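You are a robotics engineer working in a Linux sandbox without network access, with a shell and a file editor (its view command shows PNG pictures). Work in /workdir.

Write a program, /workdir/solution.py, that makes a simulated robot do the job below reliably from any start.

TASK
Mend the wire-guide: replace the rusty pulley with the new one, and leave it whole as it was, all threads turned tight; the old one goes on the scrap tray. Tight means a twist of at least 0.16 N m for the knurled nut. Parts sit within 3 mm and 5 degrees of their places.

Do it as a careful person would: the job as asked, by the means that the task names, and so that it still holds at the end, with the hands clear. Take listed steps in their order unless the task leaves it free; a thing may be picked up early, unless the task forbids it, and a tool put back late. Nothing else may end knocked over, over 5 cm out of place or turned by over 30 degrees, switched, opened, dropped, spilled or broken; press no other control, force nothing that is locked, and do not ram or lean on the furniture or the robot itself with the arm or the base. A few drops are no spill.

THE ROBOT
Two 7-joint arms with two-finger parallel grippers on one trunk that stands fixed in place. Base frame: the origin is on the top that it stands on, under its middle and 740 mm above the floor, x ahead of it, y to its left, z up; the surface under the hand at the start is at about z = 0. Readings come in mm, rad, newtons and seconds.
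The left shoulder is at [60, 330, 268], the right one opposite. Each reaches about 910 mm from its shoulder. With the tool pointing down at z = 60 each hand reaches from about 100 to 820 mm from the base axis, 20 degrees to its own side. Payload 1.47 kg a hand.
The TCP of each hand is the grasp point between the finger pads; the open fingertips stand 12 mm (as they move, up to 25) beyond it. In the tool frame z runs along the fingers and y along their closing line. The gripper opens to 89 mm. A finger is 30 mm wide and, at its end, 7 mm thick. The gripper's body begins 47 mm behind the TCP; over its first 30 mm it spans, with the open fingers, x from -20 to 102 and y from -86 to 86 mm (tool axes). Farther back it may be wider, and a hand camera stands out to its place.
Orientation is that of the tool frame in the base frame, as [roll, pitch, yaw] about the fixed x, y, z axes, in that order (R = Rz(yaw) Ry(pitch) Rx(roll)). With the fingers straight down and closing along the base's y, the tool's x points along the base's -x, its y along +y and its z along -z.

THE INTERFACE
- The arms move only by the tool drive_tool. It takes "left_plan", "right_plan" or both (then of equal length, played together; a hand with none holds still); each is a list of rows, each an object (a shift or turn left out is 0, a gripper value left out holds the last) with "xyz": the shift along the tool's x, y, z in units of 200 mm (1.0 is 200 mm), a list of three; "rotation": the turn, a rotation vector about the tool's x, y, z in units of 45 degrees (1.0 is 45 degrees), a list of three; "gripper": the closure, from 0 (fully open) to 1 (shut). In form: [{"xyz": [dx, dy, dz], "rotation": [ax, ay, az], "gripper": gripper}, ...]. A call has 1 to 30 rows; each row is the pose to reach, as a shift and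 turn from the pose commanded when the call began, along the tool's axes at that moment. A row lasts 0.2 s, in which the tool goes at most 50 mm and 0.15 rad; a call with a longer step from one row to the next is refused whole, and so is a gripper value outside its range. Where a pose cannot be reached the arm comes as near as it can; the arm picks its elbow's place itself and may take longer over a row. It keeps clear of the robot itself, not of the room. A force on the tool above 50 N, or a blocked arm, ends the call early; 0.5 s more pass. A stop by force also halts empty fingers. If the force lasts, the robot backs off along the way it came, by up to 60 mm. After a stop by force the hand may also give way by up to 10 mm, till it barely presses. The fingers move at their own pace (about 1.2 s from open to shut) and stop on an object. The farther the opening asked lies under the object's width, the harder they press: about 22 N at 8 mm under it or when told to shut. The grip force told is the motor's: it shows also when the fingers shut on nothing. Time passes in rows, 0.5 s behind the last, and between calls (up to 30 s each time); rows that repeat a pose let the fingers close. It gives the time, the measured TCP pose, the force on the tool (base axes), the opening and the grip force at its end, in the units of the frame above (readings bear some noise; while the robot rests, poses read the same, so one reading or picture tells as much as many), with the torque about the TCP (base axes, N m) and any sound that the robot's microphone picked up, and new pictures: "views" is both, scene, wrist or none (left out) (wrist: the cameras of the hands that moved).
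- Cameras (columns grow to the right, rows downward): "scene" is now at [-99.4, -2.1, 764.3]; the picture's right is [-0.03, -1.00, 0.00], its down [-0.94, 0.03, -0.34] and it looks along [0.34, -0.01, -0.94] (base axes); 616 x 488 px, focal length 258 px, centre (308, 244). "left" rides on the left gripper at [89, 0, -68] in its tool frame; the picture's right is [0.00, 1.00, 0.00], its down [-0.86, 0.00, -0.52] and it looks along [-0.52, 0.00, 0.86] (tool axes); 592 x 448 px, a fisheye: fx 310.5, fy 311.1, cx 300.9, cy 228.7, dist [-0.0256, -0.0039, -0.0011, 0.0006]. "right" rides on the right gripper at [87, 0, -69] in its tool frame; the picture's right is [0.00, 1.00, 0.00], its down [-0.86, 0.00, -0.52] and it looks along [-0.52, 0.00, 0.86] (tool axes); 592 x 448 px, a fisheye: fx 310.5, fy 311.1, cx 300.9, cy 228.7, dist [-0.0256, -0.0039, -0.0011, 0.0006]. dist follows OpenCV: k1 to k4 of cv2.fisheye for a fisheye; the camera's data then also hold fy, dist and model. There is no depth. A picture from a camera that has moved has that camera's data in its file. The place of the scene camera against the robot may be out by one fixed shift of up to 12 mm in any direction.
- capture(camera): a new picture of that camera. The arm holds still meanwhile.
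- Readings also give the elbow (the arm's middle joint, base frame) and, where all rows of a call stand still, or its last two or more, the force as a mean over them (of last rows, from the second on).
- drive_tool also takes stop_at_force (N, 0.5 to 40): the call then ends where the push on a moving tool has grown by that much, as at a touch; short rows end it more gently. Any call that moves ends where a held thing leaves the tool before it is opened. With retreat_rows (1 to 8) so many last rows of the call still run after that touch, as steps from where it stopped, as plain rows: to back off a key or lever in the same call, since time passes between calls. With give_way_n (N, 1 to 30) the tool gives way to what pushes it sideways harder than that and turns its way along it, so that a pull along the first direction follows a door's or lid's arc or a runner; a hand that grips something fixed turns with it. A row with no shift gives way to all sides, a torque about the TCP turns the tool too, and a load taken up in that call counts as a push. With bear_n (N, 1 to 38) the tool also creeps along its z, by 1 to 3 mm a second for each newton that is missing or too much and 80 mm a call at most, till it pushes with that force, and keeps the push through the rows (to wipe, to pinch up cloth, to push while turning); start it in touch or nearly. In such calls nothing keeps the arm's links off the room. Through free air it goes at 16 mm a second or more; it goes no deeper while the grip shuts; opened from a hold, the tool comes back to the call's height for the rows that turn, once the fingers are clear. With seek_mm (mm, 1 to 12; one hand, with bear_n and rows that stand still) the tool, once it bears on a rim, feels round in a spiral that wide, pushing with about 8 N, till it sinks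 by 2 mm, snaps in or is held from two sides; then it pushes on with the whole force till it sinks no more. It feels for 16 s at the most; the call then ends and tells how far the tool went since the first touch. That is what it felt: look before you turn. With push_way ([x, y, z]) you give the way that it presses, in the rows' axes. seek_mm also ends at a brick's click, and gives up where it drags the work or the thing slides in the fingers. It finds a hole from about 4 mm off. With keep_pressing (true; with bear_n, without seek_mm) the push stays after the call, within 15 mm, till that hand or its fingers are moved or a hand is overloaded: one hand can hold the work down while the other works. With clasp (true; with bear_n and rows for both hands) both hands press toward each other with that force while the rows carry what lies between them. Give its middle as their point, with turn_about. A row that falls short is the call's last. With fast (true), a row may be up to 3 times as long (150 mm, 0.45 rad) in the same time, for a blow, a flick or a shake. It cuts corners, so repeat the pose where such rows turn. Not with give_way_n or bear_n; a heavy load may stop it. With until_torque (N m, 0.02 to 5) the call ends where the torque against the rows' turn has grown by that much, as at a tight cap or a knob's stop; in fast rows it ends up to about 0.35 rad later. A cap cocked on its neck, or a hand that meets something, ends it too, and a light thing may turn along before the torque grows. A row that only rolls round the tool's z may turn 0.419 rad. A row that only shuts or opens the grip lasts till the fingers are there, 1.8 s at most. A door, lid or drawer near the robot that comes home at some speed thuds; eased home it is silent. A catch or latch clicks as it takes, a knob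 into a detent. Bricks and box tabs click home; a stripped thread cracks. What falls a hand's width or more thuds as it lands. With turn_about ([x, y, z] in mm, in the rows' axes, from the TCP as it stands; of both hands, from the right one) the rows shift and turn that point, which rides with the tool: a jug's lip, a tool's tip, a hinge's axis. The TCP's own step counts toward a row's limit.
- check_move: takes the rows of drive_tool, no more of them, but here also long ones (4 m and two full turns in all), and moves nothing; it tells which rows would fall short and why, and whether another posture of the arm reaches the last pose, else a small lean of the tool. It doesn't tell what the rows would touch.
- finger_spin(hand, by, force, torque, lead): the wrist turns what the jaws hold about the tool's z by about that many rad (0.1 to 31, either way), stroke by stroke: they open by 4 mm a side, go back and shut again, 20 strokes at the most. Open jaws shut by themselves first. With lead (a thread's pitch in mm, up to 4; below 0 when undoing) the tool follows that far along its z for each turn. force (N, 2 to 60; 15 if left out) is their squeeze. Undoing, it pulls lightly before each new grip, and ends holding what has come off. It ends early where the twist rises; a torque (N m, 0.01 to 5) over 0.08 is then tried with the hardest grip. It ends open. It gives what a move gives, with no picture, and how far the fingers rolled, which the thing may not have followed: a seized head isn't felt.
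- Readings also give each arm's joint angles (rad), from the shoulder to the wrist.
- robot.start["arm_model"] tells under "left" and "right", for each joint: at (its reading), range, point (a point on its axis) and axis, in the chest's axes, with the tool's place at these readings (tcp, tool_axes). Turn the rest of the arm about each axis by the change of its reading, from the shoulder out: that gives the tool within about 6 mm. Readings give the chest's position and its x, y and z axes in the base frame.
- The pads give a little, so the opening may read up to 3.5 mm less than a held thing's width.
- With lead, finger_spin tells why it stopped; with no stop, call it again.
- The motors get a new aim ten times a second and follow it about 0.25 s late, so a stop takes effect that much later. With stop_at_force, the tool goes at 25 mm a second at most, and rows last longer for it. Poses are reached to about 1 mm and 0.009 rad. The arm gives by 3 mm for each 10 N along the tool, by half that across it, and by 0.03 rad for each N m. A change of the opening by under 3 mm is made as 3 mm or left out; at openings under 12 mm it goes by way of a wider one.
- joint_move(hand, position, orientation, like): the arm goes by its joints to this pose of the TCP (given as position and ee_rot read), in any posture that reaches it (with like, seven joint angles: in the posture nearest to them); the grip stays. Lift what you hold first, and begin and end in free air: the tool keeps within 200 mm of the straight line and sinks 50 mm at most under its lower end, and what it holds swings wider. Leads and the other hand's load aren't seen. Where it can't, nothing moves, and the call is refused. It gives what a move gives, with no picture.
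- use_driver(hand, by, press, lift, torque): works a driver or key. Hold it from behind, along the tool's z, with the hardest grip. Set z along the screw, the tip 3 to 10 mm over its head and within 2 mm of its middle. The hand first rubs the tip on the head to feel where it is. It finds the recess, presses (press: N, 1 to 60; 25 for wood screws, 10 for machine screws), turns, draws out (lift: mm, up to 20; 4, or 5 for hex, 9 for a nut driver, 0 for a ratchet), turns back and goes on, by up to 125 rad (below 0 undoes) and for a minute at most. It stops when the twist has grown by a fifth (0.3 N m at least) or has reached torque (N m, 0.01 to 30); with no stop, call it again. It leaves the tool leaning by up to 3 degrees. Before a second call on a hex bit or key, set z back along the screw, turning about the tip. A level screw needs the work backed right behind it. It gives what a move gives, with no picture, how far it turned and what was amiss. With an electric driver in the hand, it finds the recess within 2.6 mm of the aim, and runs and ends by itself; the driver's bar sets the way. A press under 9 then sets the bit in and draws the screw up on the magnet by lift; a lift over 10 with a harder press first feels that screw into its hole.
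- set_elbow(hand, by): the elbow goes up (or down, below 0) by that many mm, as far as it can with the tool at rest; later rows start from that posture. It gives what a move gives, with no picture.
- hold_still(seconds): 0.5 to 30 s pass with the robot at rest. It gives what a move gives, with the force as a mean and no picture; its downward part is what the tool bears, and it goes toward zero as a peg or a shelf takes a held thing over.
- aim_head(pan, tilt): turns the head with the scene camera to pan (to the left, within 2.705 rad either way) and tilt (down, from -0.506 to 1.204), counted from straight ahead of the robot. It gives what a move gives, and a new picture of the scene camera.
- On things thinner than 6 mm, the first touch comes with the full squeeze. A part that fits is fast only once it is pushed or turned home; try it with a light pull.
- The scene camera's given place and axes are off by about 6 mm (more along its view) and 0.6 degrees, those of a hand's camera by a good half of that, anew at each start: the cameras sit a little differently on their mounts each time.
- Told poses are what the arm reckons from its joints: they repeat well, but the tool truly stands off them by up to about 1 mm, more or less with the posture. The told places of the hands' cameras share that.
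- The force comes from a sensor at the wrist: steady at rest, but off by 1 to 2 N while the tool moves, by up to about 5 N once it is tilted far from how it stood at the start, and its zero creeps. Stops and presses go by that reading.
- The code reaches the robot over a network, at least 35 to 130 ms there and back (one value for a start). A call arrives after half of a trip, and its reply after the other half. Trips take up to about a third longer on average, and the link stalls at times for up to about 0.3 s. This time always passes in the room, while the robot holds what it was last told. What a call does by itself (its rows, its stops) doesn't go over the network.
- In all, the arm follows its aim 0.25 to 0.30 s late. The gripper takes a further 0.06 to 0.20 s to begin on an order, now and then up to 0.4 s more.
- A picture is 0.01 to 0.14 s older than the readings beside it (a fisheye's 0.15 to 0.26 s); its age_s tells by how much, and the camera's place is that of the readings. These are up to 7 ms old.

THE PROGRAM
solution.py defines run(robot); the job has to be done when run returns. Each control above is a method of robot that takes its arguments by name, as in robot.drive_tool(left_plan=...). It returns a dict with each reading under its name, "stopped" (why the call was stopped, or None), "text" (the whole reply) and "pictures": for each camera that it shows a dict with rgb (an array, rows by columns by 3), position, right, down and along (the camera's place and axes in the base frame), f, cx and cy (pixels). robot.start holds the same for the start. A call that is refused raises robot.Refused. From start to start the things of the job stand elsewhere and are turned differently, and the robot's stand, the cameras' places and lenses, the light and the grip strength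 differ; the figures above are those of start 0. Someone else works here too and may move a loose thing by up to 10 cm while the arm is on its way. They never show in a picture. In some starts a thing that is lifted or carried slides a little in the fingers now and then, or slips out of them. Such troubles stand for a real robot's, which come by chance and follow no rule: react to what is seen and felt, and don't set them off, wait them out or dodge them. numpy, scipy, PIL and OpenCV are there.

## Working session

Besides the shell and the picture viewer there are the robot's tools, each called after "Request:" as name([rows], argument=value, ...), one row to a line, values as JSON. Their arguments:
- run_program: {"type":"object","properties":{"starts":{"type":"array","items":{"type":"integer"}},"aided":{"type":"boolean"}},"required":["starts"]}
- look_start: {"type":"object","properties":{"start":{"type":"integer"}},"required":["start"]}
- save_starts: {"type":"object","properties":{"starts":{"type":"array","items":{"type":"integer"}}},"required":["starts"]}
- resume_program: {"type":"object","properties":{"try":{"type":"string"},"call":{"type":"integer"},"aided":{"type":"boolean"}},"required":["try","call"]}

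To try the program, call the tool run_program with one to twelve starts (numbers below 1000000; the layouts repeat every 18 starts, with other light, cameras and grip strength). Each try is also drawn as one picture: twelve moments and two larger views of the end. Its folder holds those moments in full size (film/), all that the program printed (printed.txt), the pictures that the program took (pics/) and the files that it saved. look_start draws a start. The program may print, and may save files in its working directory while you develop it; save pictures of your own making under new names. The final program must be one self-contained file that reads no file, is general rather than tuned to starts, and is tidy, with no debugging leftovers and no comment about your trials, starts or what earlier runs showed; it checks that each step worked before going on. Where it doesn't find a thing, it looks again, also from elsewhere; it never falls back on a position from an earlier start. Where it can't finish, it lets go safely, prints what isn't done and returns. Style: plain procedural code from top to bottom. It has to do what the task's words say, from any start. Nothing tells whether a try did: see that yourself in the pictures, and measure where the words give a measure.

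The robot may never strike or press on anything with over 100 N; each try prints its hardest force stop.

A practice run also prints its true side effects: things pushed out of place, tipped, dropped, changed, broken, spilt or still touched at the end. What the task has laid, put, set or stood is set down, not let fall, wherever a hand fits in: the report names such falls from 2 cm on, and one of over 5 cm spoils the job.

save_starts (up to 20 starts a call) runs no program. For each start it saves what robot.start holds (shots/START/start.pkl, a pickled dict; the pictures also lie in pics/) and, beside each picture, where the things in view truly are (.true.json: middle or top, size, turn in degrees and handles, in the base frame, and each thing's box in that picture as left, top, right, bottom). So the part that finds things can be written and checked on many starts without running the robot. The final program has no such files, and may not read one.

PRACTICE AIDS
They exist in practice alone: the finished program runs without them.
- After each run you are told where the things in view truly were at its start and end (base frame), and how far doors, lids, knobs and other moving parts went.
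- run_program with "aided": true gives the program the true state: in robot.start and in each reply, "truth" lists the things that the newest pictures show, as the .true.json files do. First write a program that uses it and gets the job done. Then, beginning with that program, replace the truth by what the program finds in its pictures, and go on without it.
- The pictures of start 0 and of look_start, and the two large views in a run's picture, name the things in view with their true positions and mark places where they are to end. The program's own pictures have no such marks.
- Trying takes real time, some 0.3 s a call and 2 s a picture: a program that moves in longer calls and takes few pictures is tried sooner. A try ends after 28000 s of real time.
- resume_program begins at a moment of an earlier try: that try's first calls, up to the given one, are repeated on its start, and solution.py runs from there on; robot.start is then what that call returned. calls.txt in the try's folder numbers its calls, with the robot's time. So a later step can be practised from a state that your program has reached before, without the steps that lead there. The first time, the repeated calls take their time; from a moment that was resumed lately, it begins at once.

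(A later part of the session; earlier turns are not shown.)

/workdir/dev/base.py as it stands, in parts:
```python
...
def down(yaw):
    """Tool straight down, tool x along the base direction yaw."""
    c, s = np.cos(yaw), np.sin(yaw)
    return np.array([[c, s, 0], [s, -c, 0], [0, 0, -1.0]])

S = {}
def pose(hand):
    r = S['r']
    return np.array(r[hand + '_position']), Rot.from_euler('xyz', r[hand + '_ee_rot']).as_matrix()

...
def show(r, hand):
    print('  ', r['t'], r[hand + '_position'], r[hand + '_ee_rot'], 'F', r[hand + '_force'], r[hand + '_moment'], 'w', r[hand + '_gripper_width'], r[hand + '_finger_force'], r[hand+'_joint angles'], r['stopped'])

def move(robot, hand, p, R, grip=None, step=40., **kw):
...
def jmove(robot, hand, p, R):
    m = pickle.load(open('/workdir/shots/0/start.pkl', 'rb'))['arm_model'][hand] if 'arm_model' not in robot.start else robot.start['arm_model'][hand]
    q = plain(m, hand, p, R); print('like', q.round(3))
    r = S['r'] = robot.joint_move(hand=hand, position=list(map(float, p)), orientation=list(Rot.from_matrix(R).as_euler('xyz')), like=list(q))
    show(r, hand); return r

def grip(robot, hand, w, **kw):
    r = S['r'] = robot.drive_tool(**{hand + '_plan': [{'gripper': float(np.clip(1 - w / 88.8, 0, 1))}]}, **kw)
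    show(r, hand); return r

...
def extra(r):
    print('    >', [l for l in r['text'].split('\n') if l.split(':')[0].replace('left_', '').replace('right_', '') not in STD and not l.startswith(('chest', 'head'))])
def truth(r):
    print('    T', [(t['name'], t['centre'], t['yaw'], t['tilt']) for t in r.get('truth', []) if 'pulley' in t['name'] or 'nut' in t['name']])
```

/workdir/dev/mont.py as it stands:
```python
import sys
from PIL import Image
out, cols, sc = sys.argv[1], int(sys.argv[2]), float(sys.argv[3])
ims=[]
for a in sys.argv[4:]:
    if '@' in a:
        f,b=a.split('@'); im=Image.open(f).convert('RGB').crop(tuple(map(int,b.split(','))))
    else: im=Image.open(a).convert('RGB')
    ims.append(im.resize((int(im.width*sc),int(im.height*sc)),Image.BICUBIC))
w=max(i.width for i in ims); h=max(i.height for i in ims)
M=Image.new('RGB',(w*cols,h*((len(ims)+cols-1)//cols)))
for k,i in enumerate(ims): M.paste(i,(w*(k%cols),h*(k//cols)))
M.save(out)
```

View /workdir/pics/a.png

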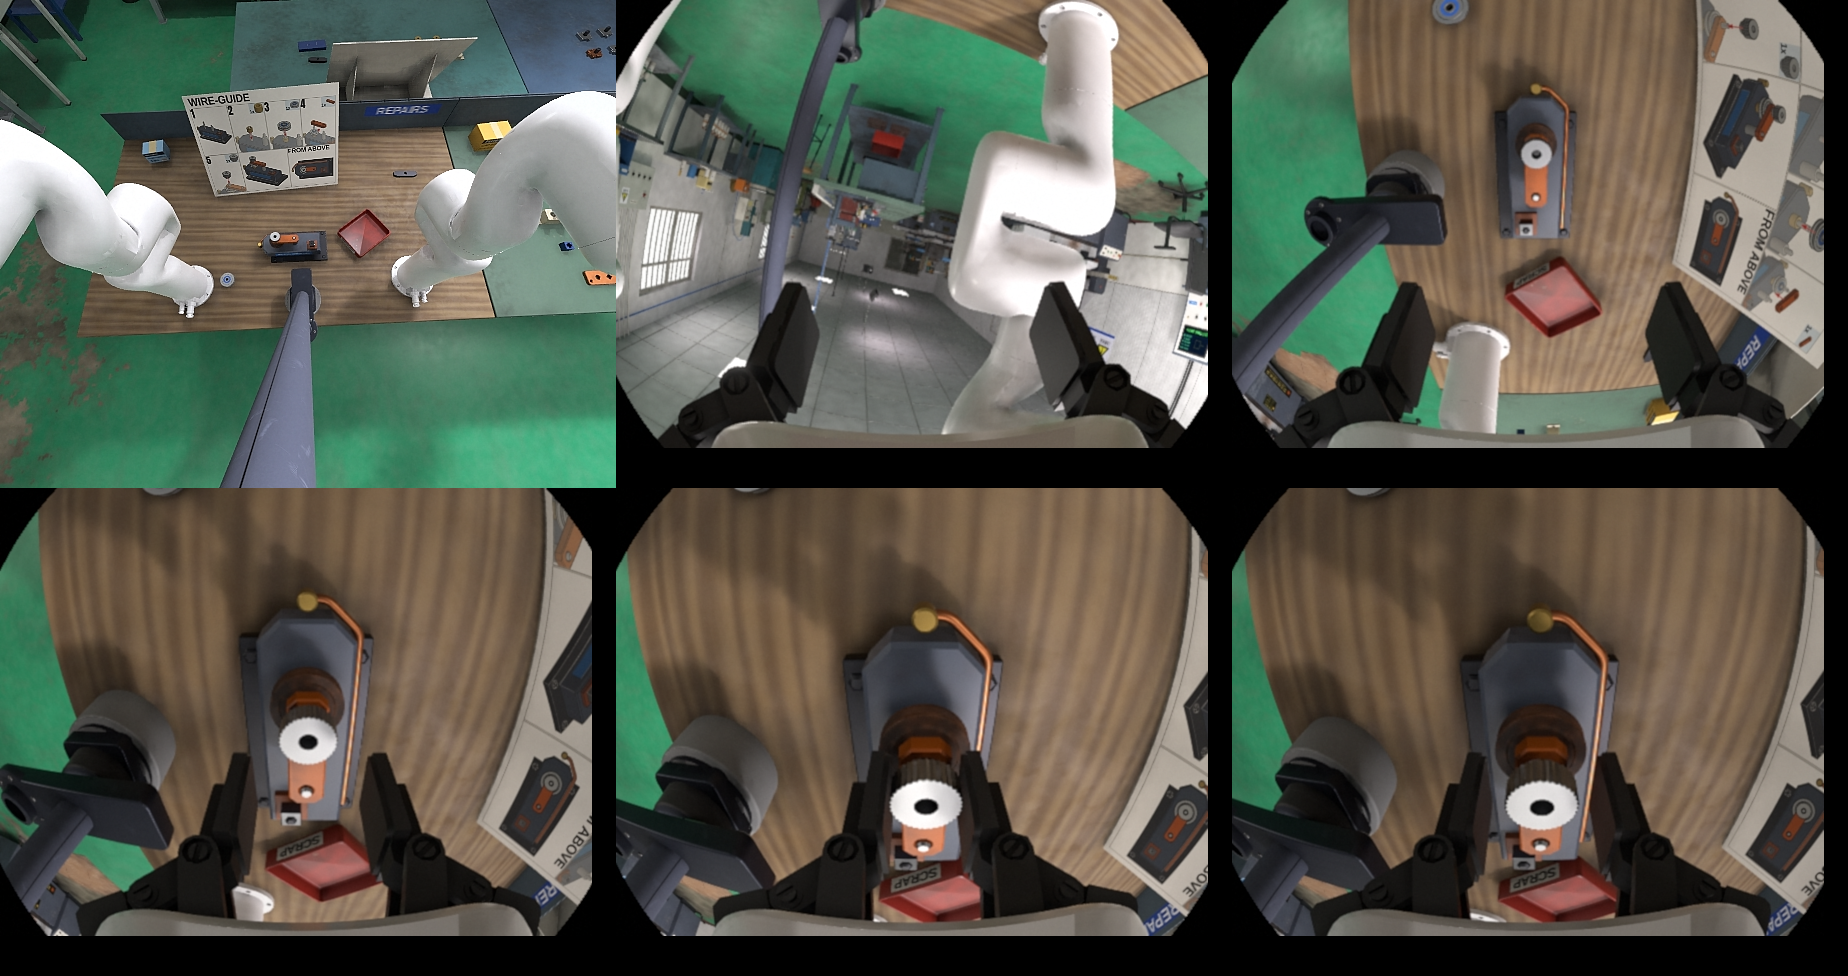

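```bash
cd /workdir; cat dev/base.py > solution.py; cat >> solution.py <<'EOF'
def run(robot):
    S['r'] = robot.hold_still(seconds=0.5)
    def snap(c='right'):
        r = robot.capture(camera=c); truth(r); return r
    D = down(np.pi/2)
    for k in range(10):
        r = S['r'] = robot.finger_spin(hand='right', by=-6.28, force=20, lead=-1.25); show(r, 'right'); extra(r)
        snap()
        if r['right_finger_force'] > 5: break
    move(robot, 'right', [170, 70, 170], D); snap()
    move(robot, 'right', [290, 70, 170], D)
    move(robot, 'right', [290, 70, 35], D)
    extra(move(robot, 'right', [290, 70, 20], D, step=1, stop_at_force=3))
    snap()
    grip(robot, 'right', 45)
    move(robot, 'right', [290, 70, 150], D); snap()
    move(robot, 'right', [170, 44, 150], D); snap()
    move(robot, 'right', [170, 44, 99], D)
    grip(robot, 'right', 10); snap()
    move(robot, 'right', [170, 44, 160], D, step=4); snap()
    move(robot, 'right', [290, -30, 160], D)
    move(robot, 'right', [290, -30, 35], D)
    extra(move(robot, 'right', [290, -30, 20], D, step=1, stop_at_force=3))
    grip(robot, 'right', 45)
    move(robot, 'right', [290, -30, 150], D); snap()
    move(robot, 'right', [170, 70, 130], D, grip=0.35); snap()
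    move(robot, 'right', [170, 70, 84], D)
    grip(robot, 'right', 30); snap()
    move(robot, 'right', [170, 70, 160], D, step=4); snap()
    move(robot, 'right', [203, -198, 160], D); snap()
    move(robot, 'right', [203, -198, 40], D); snap()
EOF
```

```text
(no output)
```

Request:
resume_program(try="004_start0", call=15, aided=true)

```text
start 0: the program ran to its end; ended at 536 s after 54 calls; force stops 0; side effects: wh worn is still touched; picture: runs/005_start0/film.png
truly, at the start (base frame, mm): new pulley middle [74.0, 225.0, 7.0], turned 178.0 degrees; pulley bridge middle [170.0, 44.0, 77.0], turned -90.0 degrees; knurled nut middle [170.0, 70.0, 92.0], turned -90.0 degrees; rusty pulley middle [170.0, 70.0, 65.0], turned -90.0 degrees; scrap tray middle [203.0, -198.0, 14.0], turned -145.0 degrees; leaflet middle [474.0, 82.0, 133.0], turned -86.0 degrees; guide wheel carton middle [545.0, 500.0, 25.0], turned -82.0 degrees
truly, at the end (base frame, mm): new pulley middle [74.0, 225.0, 7.0], turned 178.0 degrees; pulley bridge middle [290.0, -29.0, 5.0], turned -90.0 degrees; knurled nut middle [302.0, 266.0, 10.0], turned -114.0 degrees; rusty pulley middle [204.0, -197.0, 20.0], turned -90.0 degrees; scrap tray middle [203.0, -198.0, 14.0], turned -145.0 degrees; clamp strap middle [420.0, -370.0, 6.0], turned -93.0 degrees; leaflet middle [476.0, 82.0, 133.0], turned -87.0 degrees
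-0.4, 0.7, 0.7] [-0.08, -0.06, 0.02] w 45.6 0.2 [0.497, 0.133, 0.401, 2.585, -0.12, 0.435, -0.569] None
   521.3 [289.6, -29.9, 150.2] [-3.142, -0.004, 1.573] F [-0.1, 0.1, 0.7] [0.01, -0.01, 0.02] w 45.6 0.1 [0.496, -0.218, 0.415, 2.492, 0.119, 0.85, -0.747] None
    T [('new pulley', [74.0, 225.0, 7.0], 178.0, 0), ('pulley bridge', [290.0, -29.0, 5.0], -90.0, 0), ('knurled nut', [302.0, 266.0, 10.0], -114.0, 180), ('rusty pulley', [170.0, 70.0, 65.0], -90.0, 0)]
   522.8 [170.3, 71.1, 128.9] [3.14, 0.003, 1.567] F [0.0, 0.0, 0.3] [0.04, 0.02, 0.03] w 57.6 0.0 [0.635, -0.042, 0.667, 2.386, 0.033, 0.791, -0.29] None
    T [('new pulley', [74.0, 225.0, 7.0], 178.0, 0), ('pulley bridge', [290.0, -29.0, 5.0], -90.0, 0), ('knurled nut', [302.0, 266.0, 10.0], -114.0, 180), ('rusty pulley', [170.0, 70.0, 65.0], -90.0, 0)]
   524.7 [170.7, 70.5, 84.9] [3.141, 0.0, 1.567] F [-0.3, -0.1, 0.3] [0.04, -0.05, 0.02] w 57.6 0.1 [0.635, 0.079, 0.663, 2.429, -0.079, 0.653, -0.208] None
   526.1 [170.2, 69.5, 84.7] [-3.14, 0.0, 1.567] F [-2.5, 0.2, 0.6] [-0.06, 0.0, 0.03] w 42.0 22.1 [0.635, 0.075, 0.663, 2.433, -0.073, 0.653, -0.211] None
    T [('new pulley', [74.0, 225.0, 7.0], 178.0, 0), ('pulley bridge', [290.0, -29.0, 5.0], -90.0, 0), ('knurled nut', [302.0, 266.0, 10.0], -114.0, 180), ('rusty pulley', [170.0, 70.0, 65.0], -90.0, 0)]
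   531.6 [169.9, 70.0, 159.3] [-3.141, 0.002, 1.576] F [0.2, 0.3, -0.5] [-0.02, 0.05, 0.01] w 42.0 22.0 [0.637, -0.115, 0.656, 2.351, 0.091, 0.885, -0.342] None
    T [('pulley spacer', [170.0, 70.0, 52.0], -90.0, 0), ('new pulley', [74.0, 225.0, 7.0], 178.0, 0), ('pulley bridge', [290.0, -29.0, 5.0], -90.0, 0), ('knurled nut', [302.0, 266.0, 10.0], -114.0, 180), ('rusty pulley', [170.0, 71.0, 140.0], -90.0, 0)]
   533.9 [201.7, -197.7, 159.6] [3.142, -0.001, 1.569] F [-0.3, 0.4, -0.3] [-0.05, -0.05, 0.02] w 42.0 22.1 [0.611, -1.066, 0.141, 2.997, 0.133, 1.21, -0.935] None
    T [('new pulley', [74.0, 225.0, 7.0], 178.0, 0), ('pulley bridge', [290.0, -29.0, 5.0], -90.0, 0), ('knurled nut', [302.0, 266.0, 10.0], -114.0, 180), ('rusty pulley', [202.0, -197.0, 140.0], -90.0, 0)]
   536.1 [203.7, -197.5, 40.4] [3.14, -0.001, 1.569] F [-0.1, 0.3, -0.3] [0.0, -0.02, 0.03] w 42.0 21.2 [1.524, -1.084, -1.239, 3.107, -1.225, 1.094, -0.08] None
    T [('new pulley', [74.0, 225.0, 7.0], 178.0, 0), ('pulley bridge', [290.0, -29.0, 5.0], -90.0, 0), ('knurled nut', [302.0, 266.0, 10.0], -114.0, 180), ('rusty pulley', [204.0, -197.0, 20.0], -90.0, 0)]
```

```bash
cd /workdir; sed -e "s/('new pulley[^)]*), //; s/, ('rusty pulley', \[170.0, 70.0, 65.0\], -90.0, 0)//; s/('pulley bridge', \[170.0, 44.0, 77.0\], -90.0, 0), //; s/'left_mean[^']*', //" runs/005_start0/printed.txt | cut -c1-200 | head -56; R=runs/005_start0/pics; ls $R/*.png | tr '\n' ' '; python3 dev/mont.py pics/a.png 3 1 $(ls $R/*.png | tail -n 13 | sed -e '2d;12d;11d;13d')
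```

```text
   102.6 [170.3, 70.4, 112.3] [-3.129, -0.014, 1.557] F [0.3, 0.8, 0.4] [-0.12, 0.04, 0.0] w 41.2 0.0 [0.829, -0.007, 0.466, 2.417, 0.03, 0.721, -0.283] None
    > ['right_mean force: [0.41, 0.74, 0.4]', 'fingers rolled: -6.283', 'strokes: 4']
    T [('knurled nut', [170.0, 70.0, 94.0], -106.0, 0)]
   139.1 [170.5, 69.9, 113.1] [-3.116, -0.017, 1.553] F [0.6, 0.2, 0.3] [-0.02, 0.09, 0.0] w 41.2 0.0 [0.756, -0.012, 0.534, 2.419, 0.054, 0.723, -0.304] None
    > ['right_mean force: [0.64, 0.19, 0.34]', 'fingers rolled: -6.283', 'strokes: 4']
    T [('knurled nut', [170.0, 70.0, 96.0], -106.0, 0)]
   175.5 [170.5, 69.1, 113.9] [-3.107, -0.017, 1.554] F [0.2, 0.5, 0.3] [-0.07, 0.05, 0.01] w 41.2 0.0 [0.716, -0.014, 0.569, 2.417, 0.07, 0.731, -0.319] None
    > ['right_mean force: [0.16, 0.45, 0.27]', 'fingers rolled: -6.283', 'strokes: 4']
    T [('knurled nut', [170.0, 70.0, 97.0], -105.0, 0)]
   213.6 [170.8, 70.0, 115.2] [-3.098, -0.017, 1.555] F [0.1, 0.3, 0.3] [-0.03, 0.01, 0.01] w 41.5 0.2 [0.695, -0.014, 0.586, 2.41, 0.082, 0.738, -0.333] None
    > ['right_mean force: [-0.05, 0.35, 0.36]', 'fingers rolled: -6.283', 'strokes: 4']
    T [('knurled nut', [170.0, 70.0, 98.0], -105.0, 0)]
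   252.5 [170.5, 69.7, 116.0] [-3.105, -0.01, 1.552] F [0.2, 0.3, 0.4] [-0.03, 0.04, 0.0] w 41.2 0.1 [0.672, -0.014, 0.613, 2.407, 0.07, 0.747, -0.316] None
    > ['right_mean force: [0.16, 0.26, 0.44]', 'fingers rolled: -6.283', 'strokes: 4']
    T [('knurled nut', [170.0, 70.0, 99.0], -105.0, 0)]
   299.8 [170.5, 69.7, 118.6] [-3.115, -0.019, 1.531] F [0.1, -0.1, 0.4] [0.02, 0.02, 0.0] w 41.5 0.1 [0.658, -0.03, 0.63, 2.416, 0.07, 0.74, -0.293] None
    > ['right_mean force: [0.08, -0.07, 0.48]', 'fingers rolled: -6.283', 'strokes: 6']
    T [('knurled nut', [170.0, 70.0, 99.0], 168.0, 0)]
   345.4 [170.4, 68.6, 119.0] [-3.112, -0.021, 1.497] F [-0.1, 0.5, 0.4] [-0.06, -0.03, 0.01] w 42.0 0.1 [0.668, -0.035, 0.62, 2.421, 0.082, 0.738, -0.271] None
    > ['right_mean force: [-0.03, 0.43, 0.36]', 'fingers rolled: -6.283', 'strokes: 5']
    T [('knurled nut', [170.0, 70.0, 99.0], 168.0, 0)]
   392.7 [170.5, 69.0, 119.0] [-3.11, -0.023, 1.473] F [-0.6, 0.3, 0.3] [-0.02, -0.09, 0.02] w 42.0 0.1 [0.665, -0.037, 0.623, 2.421, 0.084, 0.735, -0.248] None
    > ['right_mean force: [-0.61, 0.3, 0.26]', 'fingers rolled: -6.283', 'strokes: 5']
    T [('knurled nut', [170.0, 70.0, 99.0], 168.0, 0)]
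   439.3 [170.7, 69.9, 120.4] [-3.11, -0.019, 1.435] F [-0.2, 0.1, 0.6] [0.01, -0.03, 0.01] w 42.4 0.0 [0.663, -0.037, 0.623, 2.416, 0.08, 0.742, -0.208] None
    > ['right_mean force: [-0.11, 0.09, 0.62]', 'fingers rolled: -6.283', 'strokes: 5']
    T [('knurled nut', [170.0, 70.0, 99.0], 168.0, 0)]
   494.6 [170.6, 70.3, 121.5] [-3.112, -0.017, 1.426] F [-0.1, 0.7, 0.4] [-0.08, -0.03, 0.03] w 42.8 0.1 [0.66, -0.035, 0.628, 2.41, 0.075, 0.749, -0.194] None
    > ['right_mean force: [-0.18, 0.73, 0.28]', 'fingers rolled: -6.283', 'strokes: 7']
    T [('knurled nut', [170.0, 70.0, 99.0], -22.0, 0)]
   495.7 [169.8, 69.8, 170.5] [3.141, -0.004, 1.571] F [-0.6, 0.2, 0.8] [-0.01, -0.07, 0.02] w 42.4 0.0 [0.674, -0.138, 0.616, 2.34, 0.101, 0.915, -0.347] None
    T [('knurled nut', [170.0, 70.0, 99.0], -22.0, 0)]
   497.4 [290.4, 70.0, 169.6] [-3.138, 0.007, 1.571] F [-0.2, 0.4, 0.5] [-0.04, -0.04, 0.01] w 42.4 0.1 [0.553, 0.052, 0.501, 2.161, -0.031, 0.942, -0.499] None
   498.8 [290.0, 70.4, 34.9] [3.138, 0.002, 1.571] F [-0.5, 0.3, 0.5] [-0.01, -0.07, 0.02] w 42.8 0.1 [0.609, 0.34, 0.431, 2.271, -0.267, 0.574, -0.326] None
   502.2 [290.7, 70.4, 23.8] [3.138, 0.0, 1.571] F [-0.5, 0.4, 1.0] [-0.08, -0.02, 0.03] w 42.8 0.1 [0.618, 0.37, 0.417, 2.271, -0.29, 0.548, -0.312] stopped in row 14 (right hand): the force on the t
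    > ["right joints allow a turn about the tool's z of: [4.363, -3.316]", "stopped in row 14 (right hand): the force on the tool changed by as much as was asked; the commanded pose now lies on the ro
    T [('pulley spacer', [170.0, 70.0, 52.0], -90.0, 0), ('knurled nut', [170.0, 70.0, 99.0], -22.0, 0)]
   503.7 [290.7, 70.4, 23.7] [3.138, 0.0, 1.571] F [-0.3, 0.7, 0.4] [-0.09, -0.04, 0.02] w 45.6 0.2 [0.62, 0.37, 0.415, 2.271, -0.29, 0.548, -0.311] None
   505.1 [289.3, 69.1, 150.6] [-3.14, -0.004, 1.573] F [-0.2, 0.6, 0.4] [-0.07, -0.03, 0.01] w 45.6 0.0 [0.531, 0.073, 0.524, 2.203, -0.044, 0.873, -0.49] None
    T [('knurled nut', [170.0, 70.0, 99.0], -22.0, 0)]
   506.6 [170.7, 44.4, 149.8] [3.142, -0.004, 1.571] F [-0.2, 0.1, 0.8] [0.01, -0.02, 0.01] w 45.6 0.1 [0.649, -0.194, 0.625, 2.45, 0.152, 0.85, -0.407] None
    T [('knurled nut', [170.0, 70.0, 99.0], -22.0, 0)]
   507.7 [169.8, 43.9, 98.6] [-3.14, 0.003, 1.573] F [0.0, 0.7, 0.7] [-0.09, -0.01, 0.01] w 45.6 0.1 [0.63, -0.058, 0.656, 2.506, 0.056, 0.686, -0.33] None
   509.1 [169.8, 43.8, 98.7] [3.141, 0.003, 1.573] F [-0.1, 0.7, 0.8] [-0.09, -0.01, 0.01] w 22.1 22.0 [0.632, -0.059, 0.656, 2.508, 0.058, 0.684, -0.33] None
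    T [('knurled nut', [170.0, 70.0, 99.0], -22.0, 0)]
   513.0 [170.1, 44.2, 160.4] [-3.141, 0.003, 1.564] F [0.1, 0.7, -0.8] [-0.09, 0.01, 0.03] w 22.1 21.8 [0.651, -0.213, 0.62, 2.431, 0.157, 0.894, -0.403] None
    T [('pulley bridge', [170.0, 44.0, 138.0], -91.0, 1), ('knurled nut', [302.0, 266.0, 10.0], -114.0, 180)]
   514.5 [290.5, -30.3, 159.9] [-3.138, 0.002, 1.573] F [-0.4, 0.1, -0.6] [0.01, -0.05, 0.03] w 22.1 22.2 [0.513, -0.229, 0.393, 2.473, 0.113, 0.888, -0.747] None
   515.9 [289.8, -28.8, 34.8] [3.14, -0.002, 1.573] F [-0.1, 0.7, -0.5] [-0.09, -0.02, 0.03] w 22.1 21.7 [0.496, 0.108, 0.41, 2.583, -0.098, 0.459, -0.581] None
   518.5 [290.6, -28.7, 27.7] [-3.142, -0.002, 1.573] F [-0.6, -0.1, 1.1] [0.03, -0.05, 0.01] w 22.1 21.9 [0.499, 0.136, 0.401, 2.581, -0.122, 0.436, -0.565] stopped in row 10 (right hand): the force 
    > ["right joints allow a turn about the tool's z of: [3.665, -3.142]", "stopped in row 10 (right hand): the force on the tool changed by as much as was asked; the commanded pose now lies on the ro
   519.7 [290.6, -29.8, 27.8] [-3.142, -0.002, 1.573] F [-0.4, 0.7, 0.7] [-0.08, -0.06, 0.02] w 45.6 0.2 [0.497, 0.133, 0.401, 2.585, -0.12, 0.435, -0.569] None
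   521.3 [289.6, -29.9, 150.2] [-3.142, -0.004, 1.573] F [-0.1, 0.1, 0.7] [0.01, -0.01, 0.02] w 45.6 0.1 [0.496, -0.218, 0.415, 2.492, 0.119, 0.85, -0.747] None
    T [('pulley bridge', [290.0, -29.0, 5.0], -90.0, 0), ('knurled nut', [302.0, 266.0, 10.0], -114.0, 180)]
   522.8 [170.3, 71.1, 128.9] [3.14, 0.003, 1.567] F [0.0, 0.0, 0.3] [0.04, 0.02, 0.03] w 57.6 0.0 [0.635, -0.042, 0.667, 2.386, 0.033, 0.791, -0.29] None
    T [('pulley bridge', [290.0, -29.0, 5.0], -90.0, 0), ('knurled nut', [302.0, 266.0, 10.0], -114.0, 180)]
runs/005_start0/pics/020_right.png runs/005_start0/pics/024_right.png runs/005_start0/pics/027_right.png runs/005_start0/pics/030_right.png runs/005_start0/pics/033_right.png runs/005_start0/pics/036_right.png runs/005_start0/pics/039_right.png runs/005_start0/pics/042_right.png runs/005_start0/pics/045_right.png runs/005_start0/pics/048_right.png runs/005_start0/pics/051_right.png runs/005_start0/pics/053_right.png runs/005_start0/pics/057_right.png runs/005_start0/pics/060_right.png runs/005_start0/pics/062_right.png runs/005_start0/pics/065_right.png runs/005_start0/pics/067_right.png runs/005_start0/pics/074_right.png runs/005_start0/pics/076_right.png runs/005_start0/pics/079_right.png runs/005_start0/pics/081_right.png runs/005_start0/pics/083_right.png runs/005_start0/pics/085_right.png 
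```

View /workdir/pics/a.png

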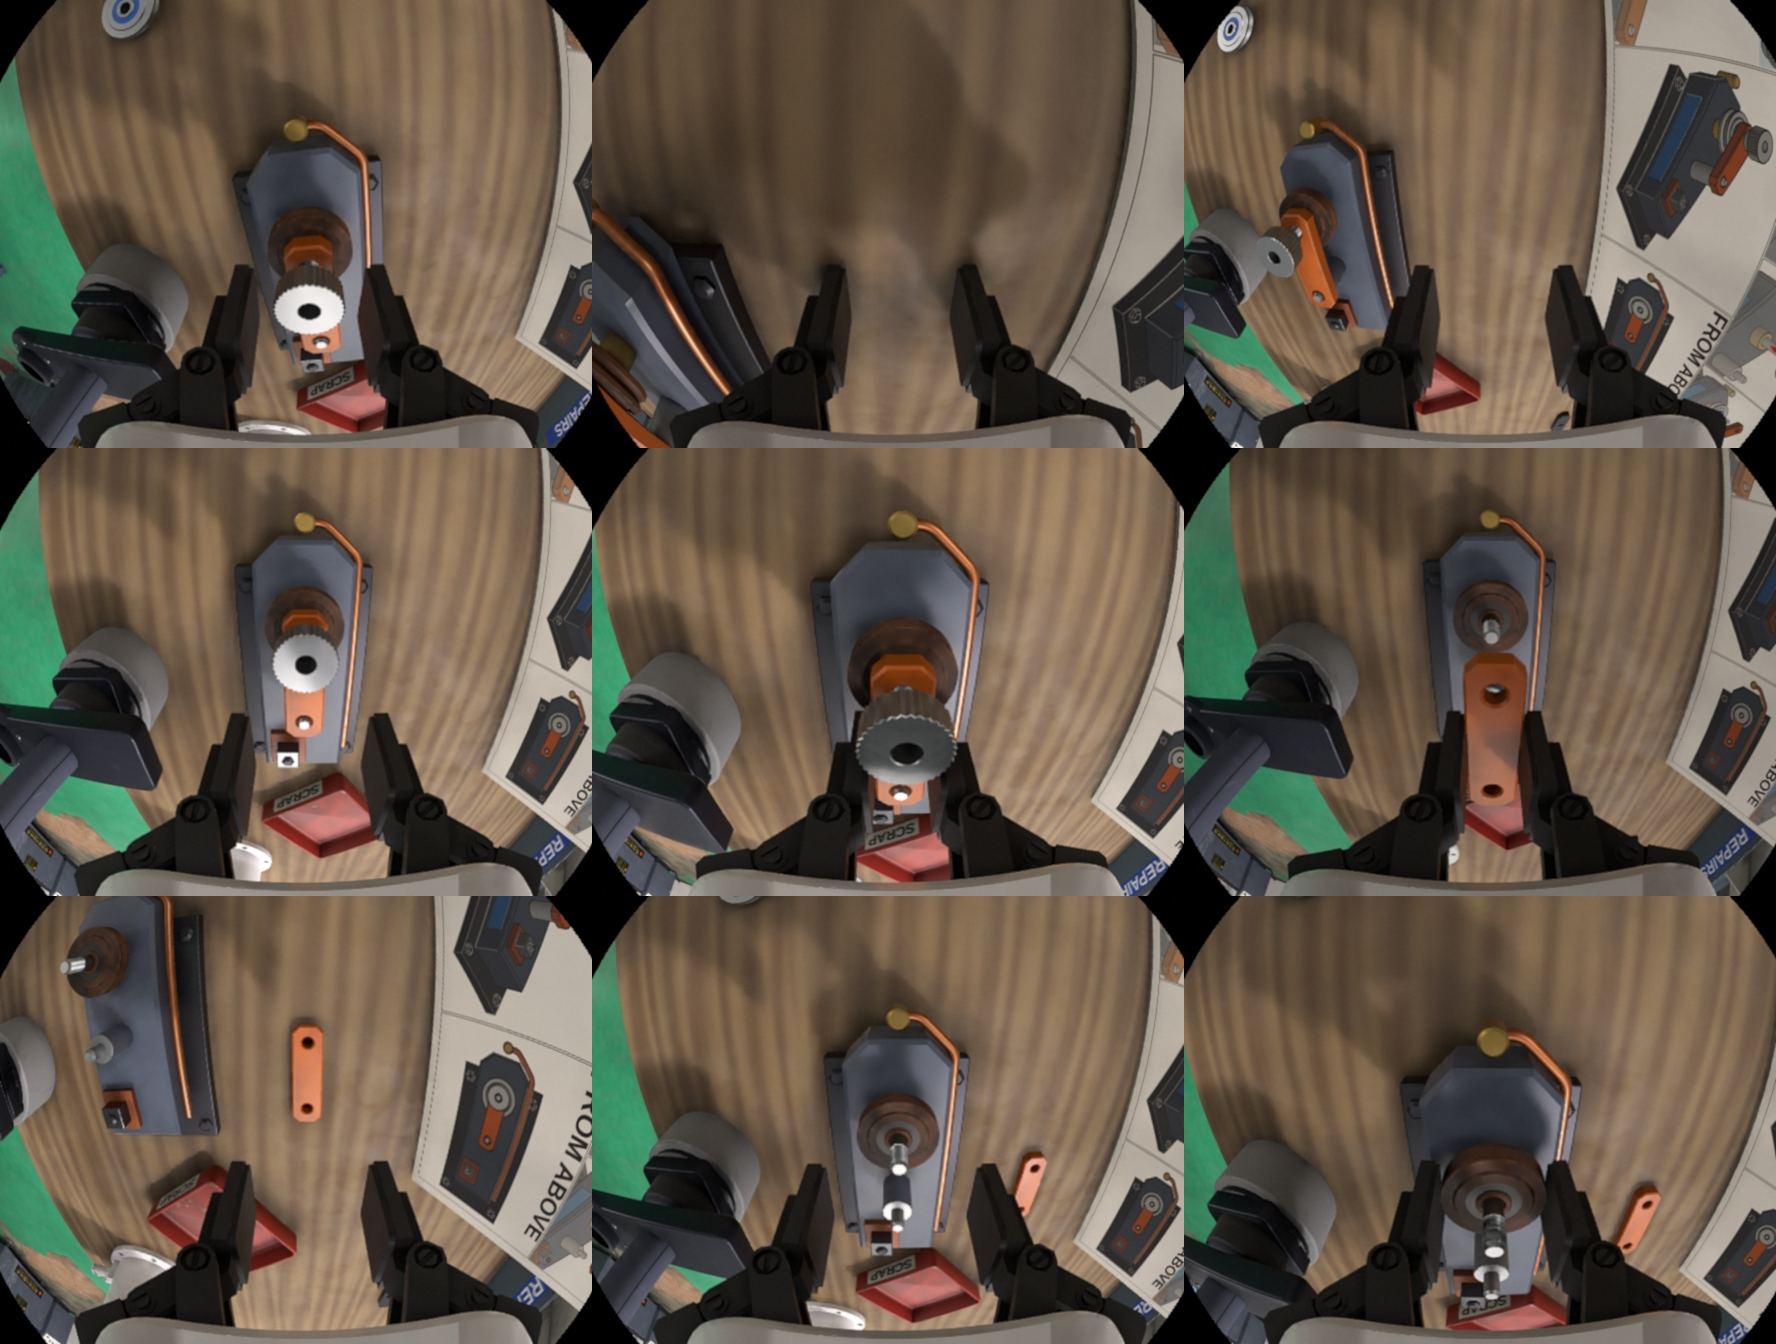

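```bash
cd /workdir; grep -m1 "stopped in row 14" runs/005_start0/printed.txt | cut -c150-; cat >> dev/base.py <<'EOF'

def drive(robot, hand, poses, **kw):
    """poses: list of (p, R, width or None), absolute; tracks the commanded pose."""
    p0, R0 = S.get('cmd') or pose(hand)
    rows = []
    for p, R, w in poses:
        row = {'xyz': list(R0.T @ (np.array(p, float) - p0) / 200), 'rotation': list(Rot.from_matrix(R0.T @ R).as_rotvec() / (np.pi / 4))}
        if w is not None: row['gripper'] = float(np.clip(1 - w / 88.8, 0, 1))
        rows.append(row)
    r = S['r'] = robot.drive_tool(**{hand + '_plan': rows}, **kw)
    S['cmd'] = None if r['stopped'] else (np.array(poses[-1][0], float), poses[-1][1])
    show(r, hand); return r

def go(robot, hand, p, R, w=None, step=40., hold=0, **kw):
    p0, R0 = S.get('cmd') or pose(hand)
    d = np.array(p, float) - p0; v = Rot.from_matrix(R0.T @ R).as_rotvec()
    n = max(1, int(np.ceil(max(np.linalg.norm(d) / step, np.linalg.norm(v) / 0.14))))
    return drive(robot, hand, [(p0 + d * min(k, n) / n, R0 @ Rot.from_rotvec(v * min(k, n) / n).as_matrix(), w) for k in range(1, n + 1 + hold)], **kw)

def roll(robot, hand, by, dz=0., w=None, per=0.4, **kw):
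    p0, R0 = S.get('cmd') or pose(hand)
    n = int(np.ceil(abs(by) / per))
    rows = [{'xyz': [0, 0, dz * k / n / 200], 'rotation': [0, 0, by * k / n / (np.pi / 4)]} for k in range(1, n + 1)]
    if w is not None: rows.append(dict(rows[-1], gripper=float(np.clip(1 - w / 88.8, 0, 1))))
    r = S['r'] = robot.drive_tool(**{hand + '_plan': rows}, **kw)
    S['cmd'] = None if r['stopped'] else (p0 + R0[:, 2] * dz, R0 @ Rot.from_rotvec([0, 0, by]).as_matrix())
    show(r, hand); return r

def show(r, hand):
    print('  ', r['t'], r[hand + '_position'], r[hand + '_ee_rot'], 'F', r[hand + '_force'], r[hand + '_moment'], 'w', r[hand + '_gripper_width'], r[hand + '_finger_force'], (r['stopped'] or '')[:300])
EOF
cat dev/base.py > solution.py; cat >> solution.py <<'EOF'
def run(robot):
    S['r'] = robot.hold_still(seconds=0.5)
    def snap(c='right'):
        r = robot.capture(camera=c); truth(r); return r
    D = down(np.pi/2); H='right'
    jmove(robot, H, [170, 70, 200], D); S['cmd'] = (np.array([170., 70, 200]), D)
    go(robot, H, [170, 70, 140], D, 40)
    go(robot, H, [170, 70, 140], D, hold=3)
    for dx in (0.3, 0.6, 0.9, 0.6, 0.3, 0): go(robot, H, [170 + dx, 70, 140], D)
    roll(robot, H, np.pi/2)
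    go(robot, H, [170, 70, 110], down(0))
    grip(robot, H, 10)
    for k in range(3): roll(robot, H, -0.05)
    roll(robot, H, -2.35)
    grip(robot, H, 38)
    roll(robot, H, 2.5, w=10)
    try: roll(robot, H, -2.5, dz=-0.5, w=38)
    except robot.Refused as e:
        print(e)
        roll(robot, H, -2.5, dz=-0.5, w=38, fast=True)
    snap()
EOF
```

```text
 stopped in row 14 (right hand): the force on the tool changed by as much as was asked; the commanded pose now lies on the row's line, as far along as the tool got
```

Request:
resume_program(try="004_start0", call=7, aided=true)

```text
start 0: the program ran to its end; ended at 41 s after 21 calls; force stops 0; side effects: none; picture: runs/006_start0/film.png
truly, at the start (base frame, mm): new pulley middle [74.0, 225.0, 7.0], turned 178.0 degrees; pulley bridge middle [170.0, 44.0, 77.0], turned -90.0 degrees; knurled nut middle [170.0, 70.0, 92.0], turned -90.0 degrees; rusty pulley middle [170.0, 70.0, 65.0], turned -90.0 degrees; scrap tray middle [203.0, -198.0, 14.0], turned -145.0 degrees; leaflet middle [474.0, 82.0, 133.0], turned -86.0 degrees; guide wheel carton middle [545.0, 500.0, 25.0], turned -82.0 degrees
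truly, at the end (base frame, mm): new pulley middle [74.0, 225.0, 7.0], turned 178.0 degrees; pulley bridge middle [170.0, 44.0, 77.0], turned -90.0 degrees; knurled nut middle [170.0, 70.0, 93.0], turned 175.0 degrees; rusty pulley middle [170.0, 70.0, 65.0], turned -90.0 degrees; scrap tray middle [203.0, -198.0, 14.0], turned -145.0 degrees; leaflet middle [474.0, 82.0, 133.0], turned -86.0 degrees
like [ 1.302 -0.149  0.     2.288  0.     1.003 -0.268]
   18.6 [169.9, 69.7, 199.5] [3.141, 0.0, 1.571] F [0.3, 0.5, -0.2] [-0.07, 0.05, 0.0] w 88.8 0.0 
   20.2 [169.9, 69.6, 139.8] [-3.14, 0.003, 1.571] F [0.3, 0.6, 0.0] [-0.08, 0.03, 0.01] w 40.4 0.1 
   21.6 [169.9, 69.7, 139.9] [-3.14, 0.002, 1.571] F [0.4, 0.6, 0.0] [-0.1, 0.05, 0.0] w 40.4 0.1 
   22.4 [169.9, 69.7, 140.0] [-3.14, 0.002, 1.571] F [0.4, 0.5, 0.0] [-0.08, 0.06, 0.01] w 40.4 0.0 
   23.2 [169.9, 69.7, 140.0] [-3.14, 0.002, 1.571] F [0.4, 0.6, 0.1] [-0.08, 0.05, 0.01] w 40.4 0.1 
   24.1 [171.1, 69.9, 140.1] [-3.14, 0.002, 1.571] F [0.3, 0.3, 0.1] [-0.06, 0.03, 0.0] w 40.4 0.1 
   24.9 [171.0, 69.8, 140.1] [-3.14, 0.002, 1.571] F [0.3, 0.5, 0.0] [-0.07, 0.03, 0.0] w 40.4 0.1 
   25.7 [169.9, 69.8, 139.8] [-3.14, 0.002, 1.571] F [0.2, 0.5, 0.0] [-0.07, 0.02, 0.0] w 40.4 0.0 
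   26.5 [170.0, 69.7, 139.9] [-3.14, 0.002, 1.571] F [0.2, 0.6, 0.0] [-0.1, 0.02, 0.01] w 40.4 0.0 
   27.9 [170.2, 69.8, 139.7] [-3.14, 0.003, -0.005] F [0.4, 0.2, 0.1] [-0.02, 0.04, 0.01] w 40.4 0.1 
   28.8 [169.4, 69.7, 109.9] [-3.141, 0.003, 0.0] F [-0.1, 0.4, 0.0] [-0.07, -0.02, 0.0] w 40.4 0.0 
   30.2 [169.4, 69.9, 109.9] [-3.141, 0.003, 0.0] F [0.6, 2.1, 0.0] [-0.07, 0.09, 0.01] w 28.1 21.4 
   31.0 [169.6, 69.9, 109.9] [-3.14, 0.003, 0.045] F [0.8, 1.2, 0.3] [-0.06, 0.05, -0.15] w 28.1 21.8 
   31.8 [169.6, 69.9, 109.9] [3.141, 0.004, 0.094] F [0.5, 0.6, 0.3] [-0.03, 0.04, -0.12] w 27.6 22.2 
   32.6 [169.6, 69.9, 109.9] [3.142, 0.003, 0.147] F [0.6, 0.5, 0.3] [-0.05, 0.08, -0.08] w 27.6 21.6 
   34.5 [170.7, 69.6, 110.5] [-3.14, 0.004, 2.505] F [2.0, -2.5, 1.1] [-0.03, 0.0, -0.03] w 27.1 22.3 
   35.7 [169.6, 69.6, 110.1] [-3.14, 0.005, 2.496] F [-0.1, 0.3, 0.0] [-0.04, -0.03, 0.0] w 38.4 0.1 
   38.7 [170.0, 70.0, 109.8] [3.138, 0.0, -0.002] F [0.0, 0.0, 0.5] [0.0, 0.0, -0.02] w 27.6 21.2 
   41.3 [170.0, 69.9, 110.2] [3.138, 0.0, 2.501] F [0.4, 0.2, 0.0] [-0.01, 0.05, 0.01] w 37.6 0.0 
    T [('new pulley', [74.0, 225.0, 7.0], 178.0, 0), ('pulley bridge', [170.0, 44.0, 77.0], -90.0, 0), ('knurled nut', [170.0, 70.0, 93.0], 175.0, 0), ('rusty pulley', [170.0, 70.0, 65.0], -90.0, 0)]
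```

```bash
cd /workdir; cat dev/base.py > solution.py; cat >> solution.py <<'EOF'
def run(robot):
    S['r'] = robot.hold_still(seconds=0.5)
    def snap(c='right'):
        r = robot.capture(camera=c); truth(r); return r
    D = down(np.pi/2); H='right'
    S['cmd'] = (np.array([170., 70, 111]), down(2.5))
    roll(robot, H, 2.5, w=10)
    tot = 5.0
    for k in range(20):
        roll(robot, H, -np.pi, dz=-0.625); tot += np.pi
        if tot > 28:
            p, R = S['cmd']
            r = go(robot, H, p + [0, 0, 2], R, hold=1)
            print('turns', tot / 2 / np.pi)
            if r['right_force'][2] > -3: break
            go(robot, H, p, R)
        grip(robot, H, 36)
        roll(robot, H, np.pi, w=10)
    snap()
    p, R = S['cmd']
    go(robot, H, p + [0, 0, 4], R)
    go(robot, H, p + [0, 0, 30], R, step=4, stop_at_force=6)
    roll(robot, H, np.pi / 2); snap()
    go(robot, H, [270, 120, 150], D)
    go(robot, H, [270, 120, 35], D)
    go(robot, H, [270, 120, 20], D, step=2, stop_at_force=3)
    snap()
    grip(robot, H, 45)
    go(robot, H, [270, 120, 70], D); snap()
    go(robot, H, [270, 120, 150], D)
    go(robot, H, [170, 44, 150], D); snap()
    go(robot, H, [170, 44, 99], D)
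    grip(robot, H, 10); snap()
    go(robot, H, [170, 44, 140], D, step=4); snap()
    go(robot, H, [270, -10, 140], D)
    go(robot, H, [270, -10, 35], D)
    go(robot, H, [270, -10, 20], D, step=2, stop_at_force=3)
    grip(robot, H, 45)
    go(robot, H, [270, -10, 70], D); snap()
    go(robot, H, [270, -10, 140], D)
    go(robot, H, [170, 70, 140], D, 56); snap()
    go(robot, H, [170, 70, 83], D)
    grip(robot, H, 30); snap()
    go(robot, H, [170, 70, 140], D, step=4); snap()
EOF
```

```text
(no output)
```

Request:
resume_program(try="006_start0", call=28, aided=true)

```text
start 0: the program ran to its end; ended at 159 s after 74 calls; force stops 0; side effects: wh worn is still touched; picture: runs/007_start0/film.png
truly, at the start (base frame, mm): new pulley middle [74.0, 225.0, 7.0], turned 178.0 degrees; pulley bridge middle [170.0, 44.0, 77.0], turned -90.0 degrees; knurled nut middle [170.0, 70.0, 92.0], turned -90.0 degrees; rusty pulley middle [170.0, 70.0, 65.0], turned -90.0 degrees; scrap tray middle [203.0, -198.0, 14.0], turned -145.0 degrees; leaflet middle [474.0, 82.0, 133.0], turned -86.0 degrees; guide wheel carton middle [545.0, 500.0, 25.0], turned -82.0 degrees
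truly, at the end (base frame, mm): pulley spacer middle [170.0, 70.0, 52.0], turned -90.0 degrees; new pulley middle [74.0, 225.0, 7.0], turned 178.0 degrees; pulley bridge middle [269.0, -10.0, 5.0], turned -90.0 degrees; knurled nut middle [270.0, 120.0, 10.0], turned -93.0 degrees; rusty pulley middle [170.0, 70.0, 123.0], turned -90.0 degrees; scrap tray middle [203.0, -198.0, 14.0], turned -145.0 degrees; leaflet middle [474.0, 82.0, 133.0], turned -86.0 degrees
 1.571] F [0.4, 0.3, -1.1] [-0.04, 0.07, -0.01] w 22.1 21.7 
    T [('pulley spacer', [170.0, 70.0, 52.0], -90.0, 0), ('new pulley', [74.0, 225.0, 7.0], 178.0, 0), ('pulley bridge', [169.0, 43.0, 119.0], -90.0, 0), ('knurled nut', [270.0, 120.0, 10.0], -93.0, 0), ('rusty pulley', [170.0, 70.0, 65.0], -90.0, 0)]
   143.7 [268.5, -10.0, 140.2] [3.141, 0.0, 1.573] F [0.7, 0.2, -0.7] [-0.02, 0.11, 0.0] w 22.1 21.9 
   145.7 [268.8, -10.2, 35.1] [3.141, -0.002, 1.571] F [0.5, 0.0, -0.4] [0.0, 0.09, 0.02] w 22.1 22.1 
   147.6 [269.4, -9.7, 26.3] [3.141, -0.002, 1.573] F [0.1, -0.3, 1.5] [-0.08, 0.05, 0.01] w 22.1 22.2 stopped in row 7 (right hand): the force on the tool changed by as much as was asked; the commanded pose now lies on the row's line, as far along as the tool got
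   149.1 [269.4, -9.8, 26.3] [3.141, -0.002, 1.571] F [0.3, 0.0, 0.1] [0.0, 0.06, 0.01] w 45.6 0.0 
   150.1 [269.6, -10.8, 70.0] [3.14, -0.002, 1.573] F [-0.1, -0.2, 0.4] [0.03, 0.0, 0.0] w 45.6 0.1 
    T [('pulley spacer', [170.0, 70.0, 52.0], -90.0, 0), ('new pulley', [74.0, 225.0, 7.0], 178.0, 0), ('pulley bridge', [269.0, -10.0, 5.0], -90.0, 0), ('knurled nut', [270.0, 120.0, 10.0], -93.0, 0), ('rusty pulley', [170.0, 70.0, 65.0], -90.0, 0)]
   151.2 [269.7, -10.7, 140.0] [3.14, -0.004, 1.571] F [0.0, 0.0, 0.1] [-0.01, 0.04, -0.01] w 45.6 0.1 
   152.6 [169.4, 69.8, 140.1] [3.138, -0.002, 1.573] F [0.2, 0.2, 0.2] [-0.01, 0.04, 0.02] w 56.4 0.1 
    T [('pulley spacer', [170.0, 70.0, 52.0], -90.0, 0), ('new pulley', [74.0, 225.0, 7.0], 178.0, 0), ('pulley bridge', [269.0, -10.0, 5.0], -90.0, 0), ('knurled nut', [270.0, 120.0, 10.0], -93.0, 0), ('rusty pulley', [170.0, 70.0, 65.0], -90.0, 0)]
   153.7 [169.6, 69.3, 82.6] [3.141, 0.0, 1.573] F [0.0, 0.1, 0.5] [-0.03, 0.0, 0.01] w 56.4 0.0 
   155.1 [169.7, 69.3, 82.8] [3.14, -0.002, 1.573] F [0.7, 0.1, 0.2] [-0.06, 0.03, 0.01] w 42.0 21.5 
    T [('pulley spacer', [170.0, 70.0, 52.0], -90.0, 0), ('new pulley', [74.0, 225.0, 7.0], 178.0, 0), ('pulley bridge', [269.0, -10.0, 5.0], -90.0, 0), ('knurled nut', [270.0, 120.0, 10.0], -93.0, 0), ('rusty pulley', [170.0, 70.0, 65.0], -90.0, 0)]
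   158.8 [170.2, 69.2, 140.5] [3.14, -0.002, 1.573] F [0.3, 0.4, -0.7] [-0.07, 0.05, 0.01] w 42.0 22.2 
    T [('pulley spacer', [170.0, 70.0, 52.0], -90.0, 0), ('new pulley', [74.0, 225.0, 7.0], 178.0, 0), ('pulley bridge', [269.0, -10.0, 5.0], -90.0, 0), ('knurled nut', [270.0, 120.0, 10.0], -93.0, 0), ('rusty pulley', [170.0, 70.0, 123.0], -90.0, 0)]
```

```bash
cd /workdir; grep -B2 turns runs/007_start0/printed.txt | cut -c1-150; tail -1 runs/007_start0/calls.txt; R=runs/007_start0/pics; ls $R/*.png | tr '\n' ' '; python3 dev/mont.py pics/a.png 6 1.6 $(ls $R/*.png | tail -n 11 | sed -e 's/$/@215,140,405,400/')
```

```text
   95.1 [170.2, 69.9, 115.2] [3.142, -0.002, 3.142] F [0.7, 0.3, 0.8] [-0.06, 0.07, -0.01] w 27.6 21.8 
   96.1 [170.2, 69.9, 115.2] [3.142, -0.002, 3.14] F [1.6, 2.8, -4.3] [-0.02, 0.07, 0.03] w 27.6 21.8 
turns 4.795774715459476
--
   103.4 [169.8, 69.9, 115.6] [-3.14, -0.002, 3.14] F [0.0, 0.0, 0.9] [-0.04, 0.04, -0.01] w 27.6 22.0 
   104.4 [169.8, 69.9, 115.6] [3.141, -0.002, 3.14] F [0.9, 2.3, -5.1] [0.0, -0.01, 0.03] w 27.6 21.9 
turns 5.295774715459477
--
   111.7 [170.3, 70.0, 116.3] [-3.14, 0.0, -3.14] F [0.7, 0.3, 0.7] [-0.02, 0.07, 0.0] w 27.6 21.9 
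   112.7 [170.3, 70.0, 116.3] [-3.141, 0.0, -3.14] F [1.5, 2.8, -4.4] [0.0, 0.04, 0.03] w 27.6 22.3 
turns 5.795774715459478
--
   120.0 [170.1, 70.2, 116.8] [-3.14, 0.002, -3.137] F [0.6, 0.5, 0.5] [-0.07, 0.1, 0.0] w 27.6 21.9 
   121.0 [170.3, 70.4, 118.6] [-3.14, 0.001, -3.14] F [0.2, 0.2, -0.5] [-0.03, 0.03, -0.01] w 27.6 21.5 
turns 6.295774715459478
102 158.8 s capture
runs/007_start0/pics/037_right.png runs/007_start0/pics/089_right.png runs/007_start0/pics/094_right.png runs/007_start0/pics/098_right.png runs/007_start0/pics/102_right.png runs/007_start0/pics/105_right.png runs/007_start0/pics/108_right.png runs/007_start0/pics/111_right.png runs/007_start0/pics/118_right.png runs/007_start0/pics/121_right.png runs/007_start0/pics/124_right.png runs/007_start0/pics/127_right.png 
```

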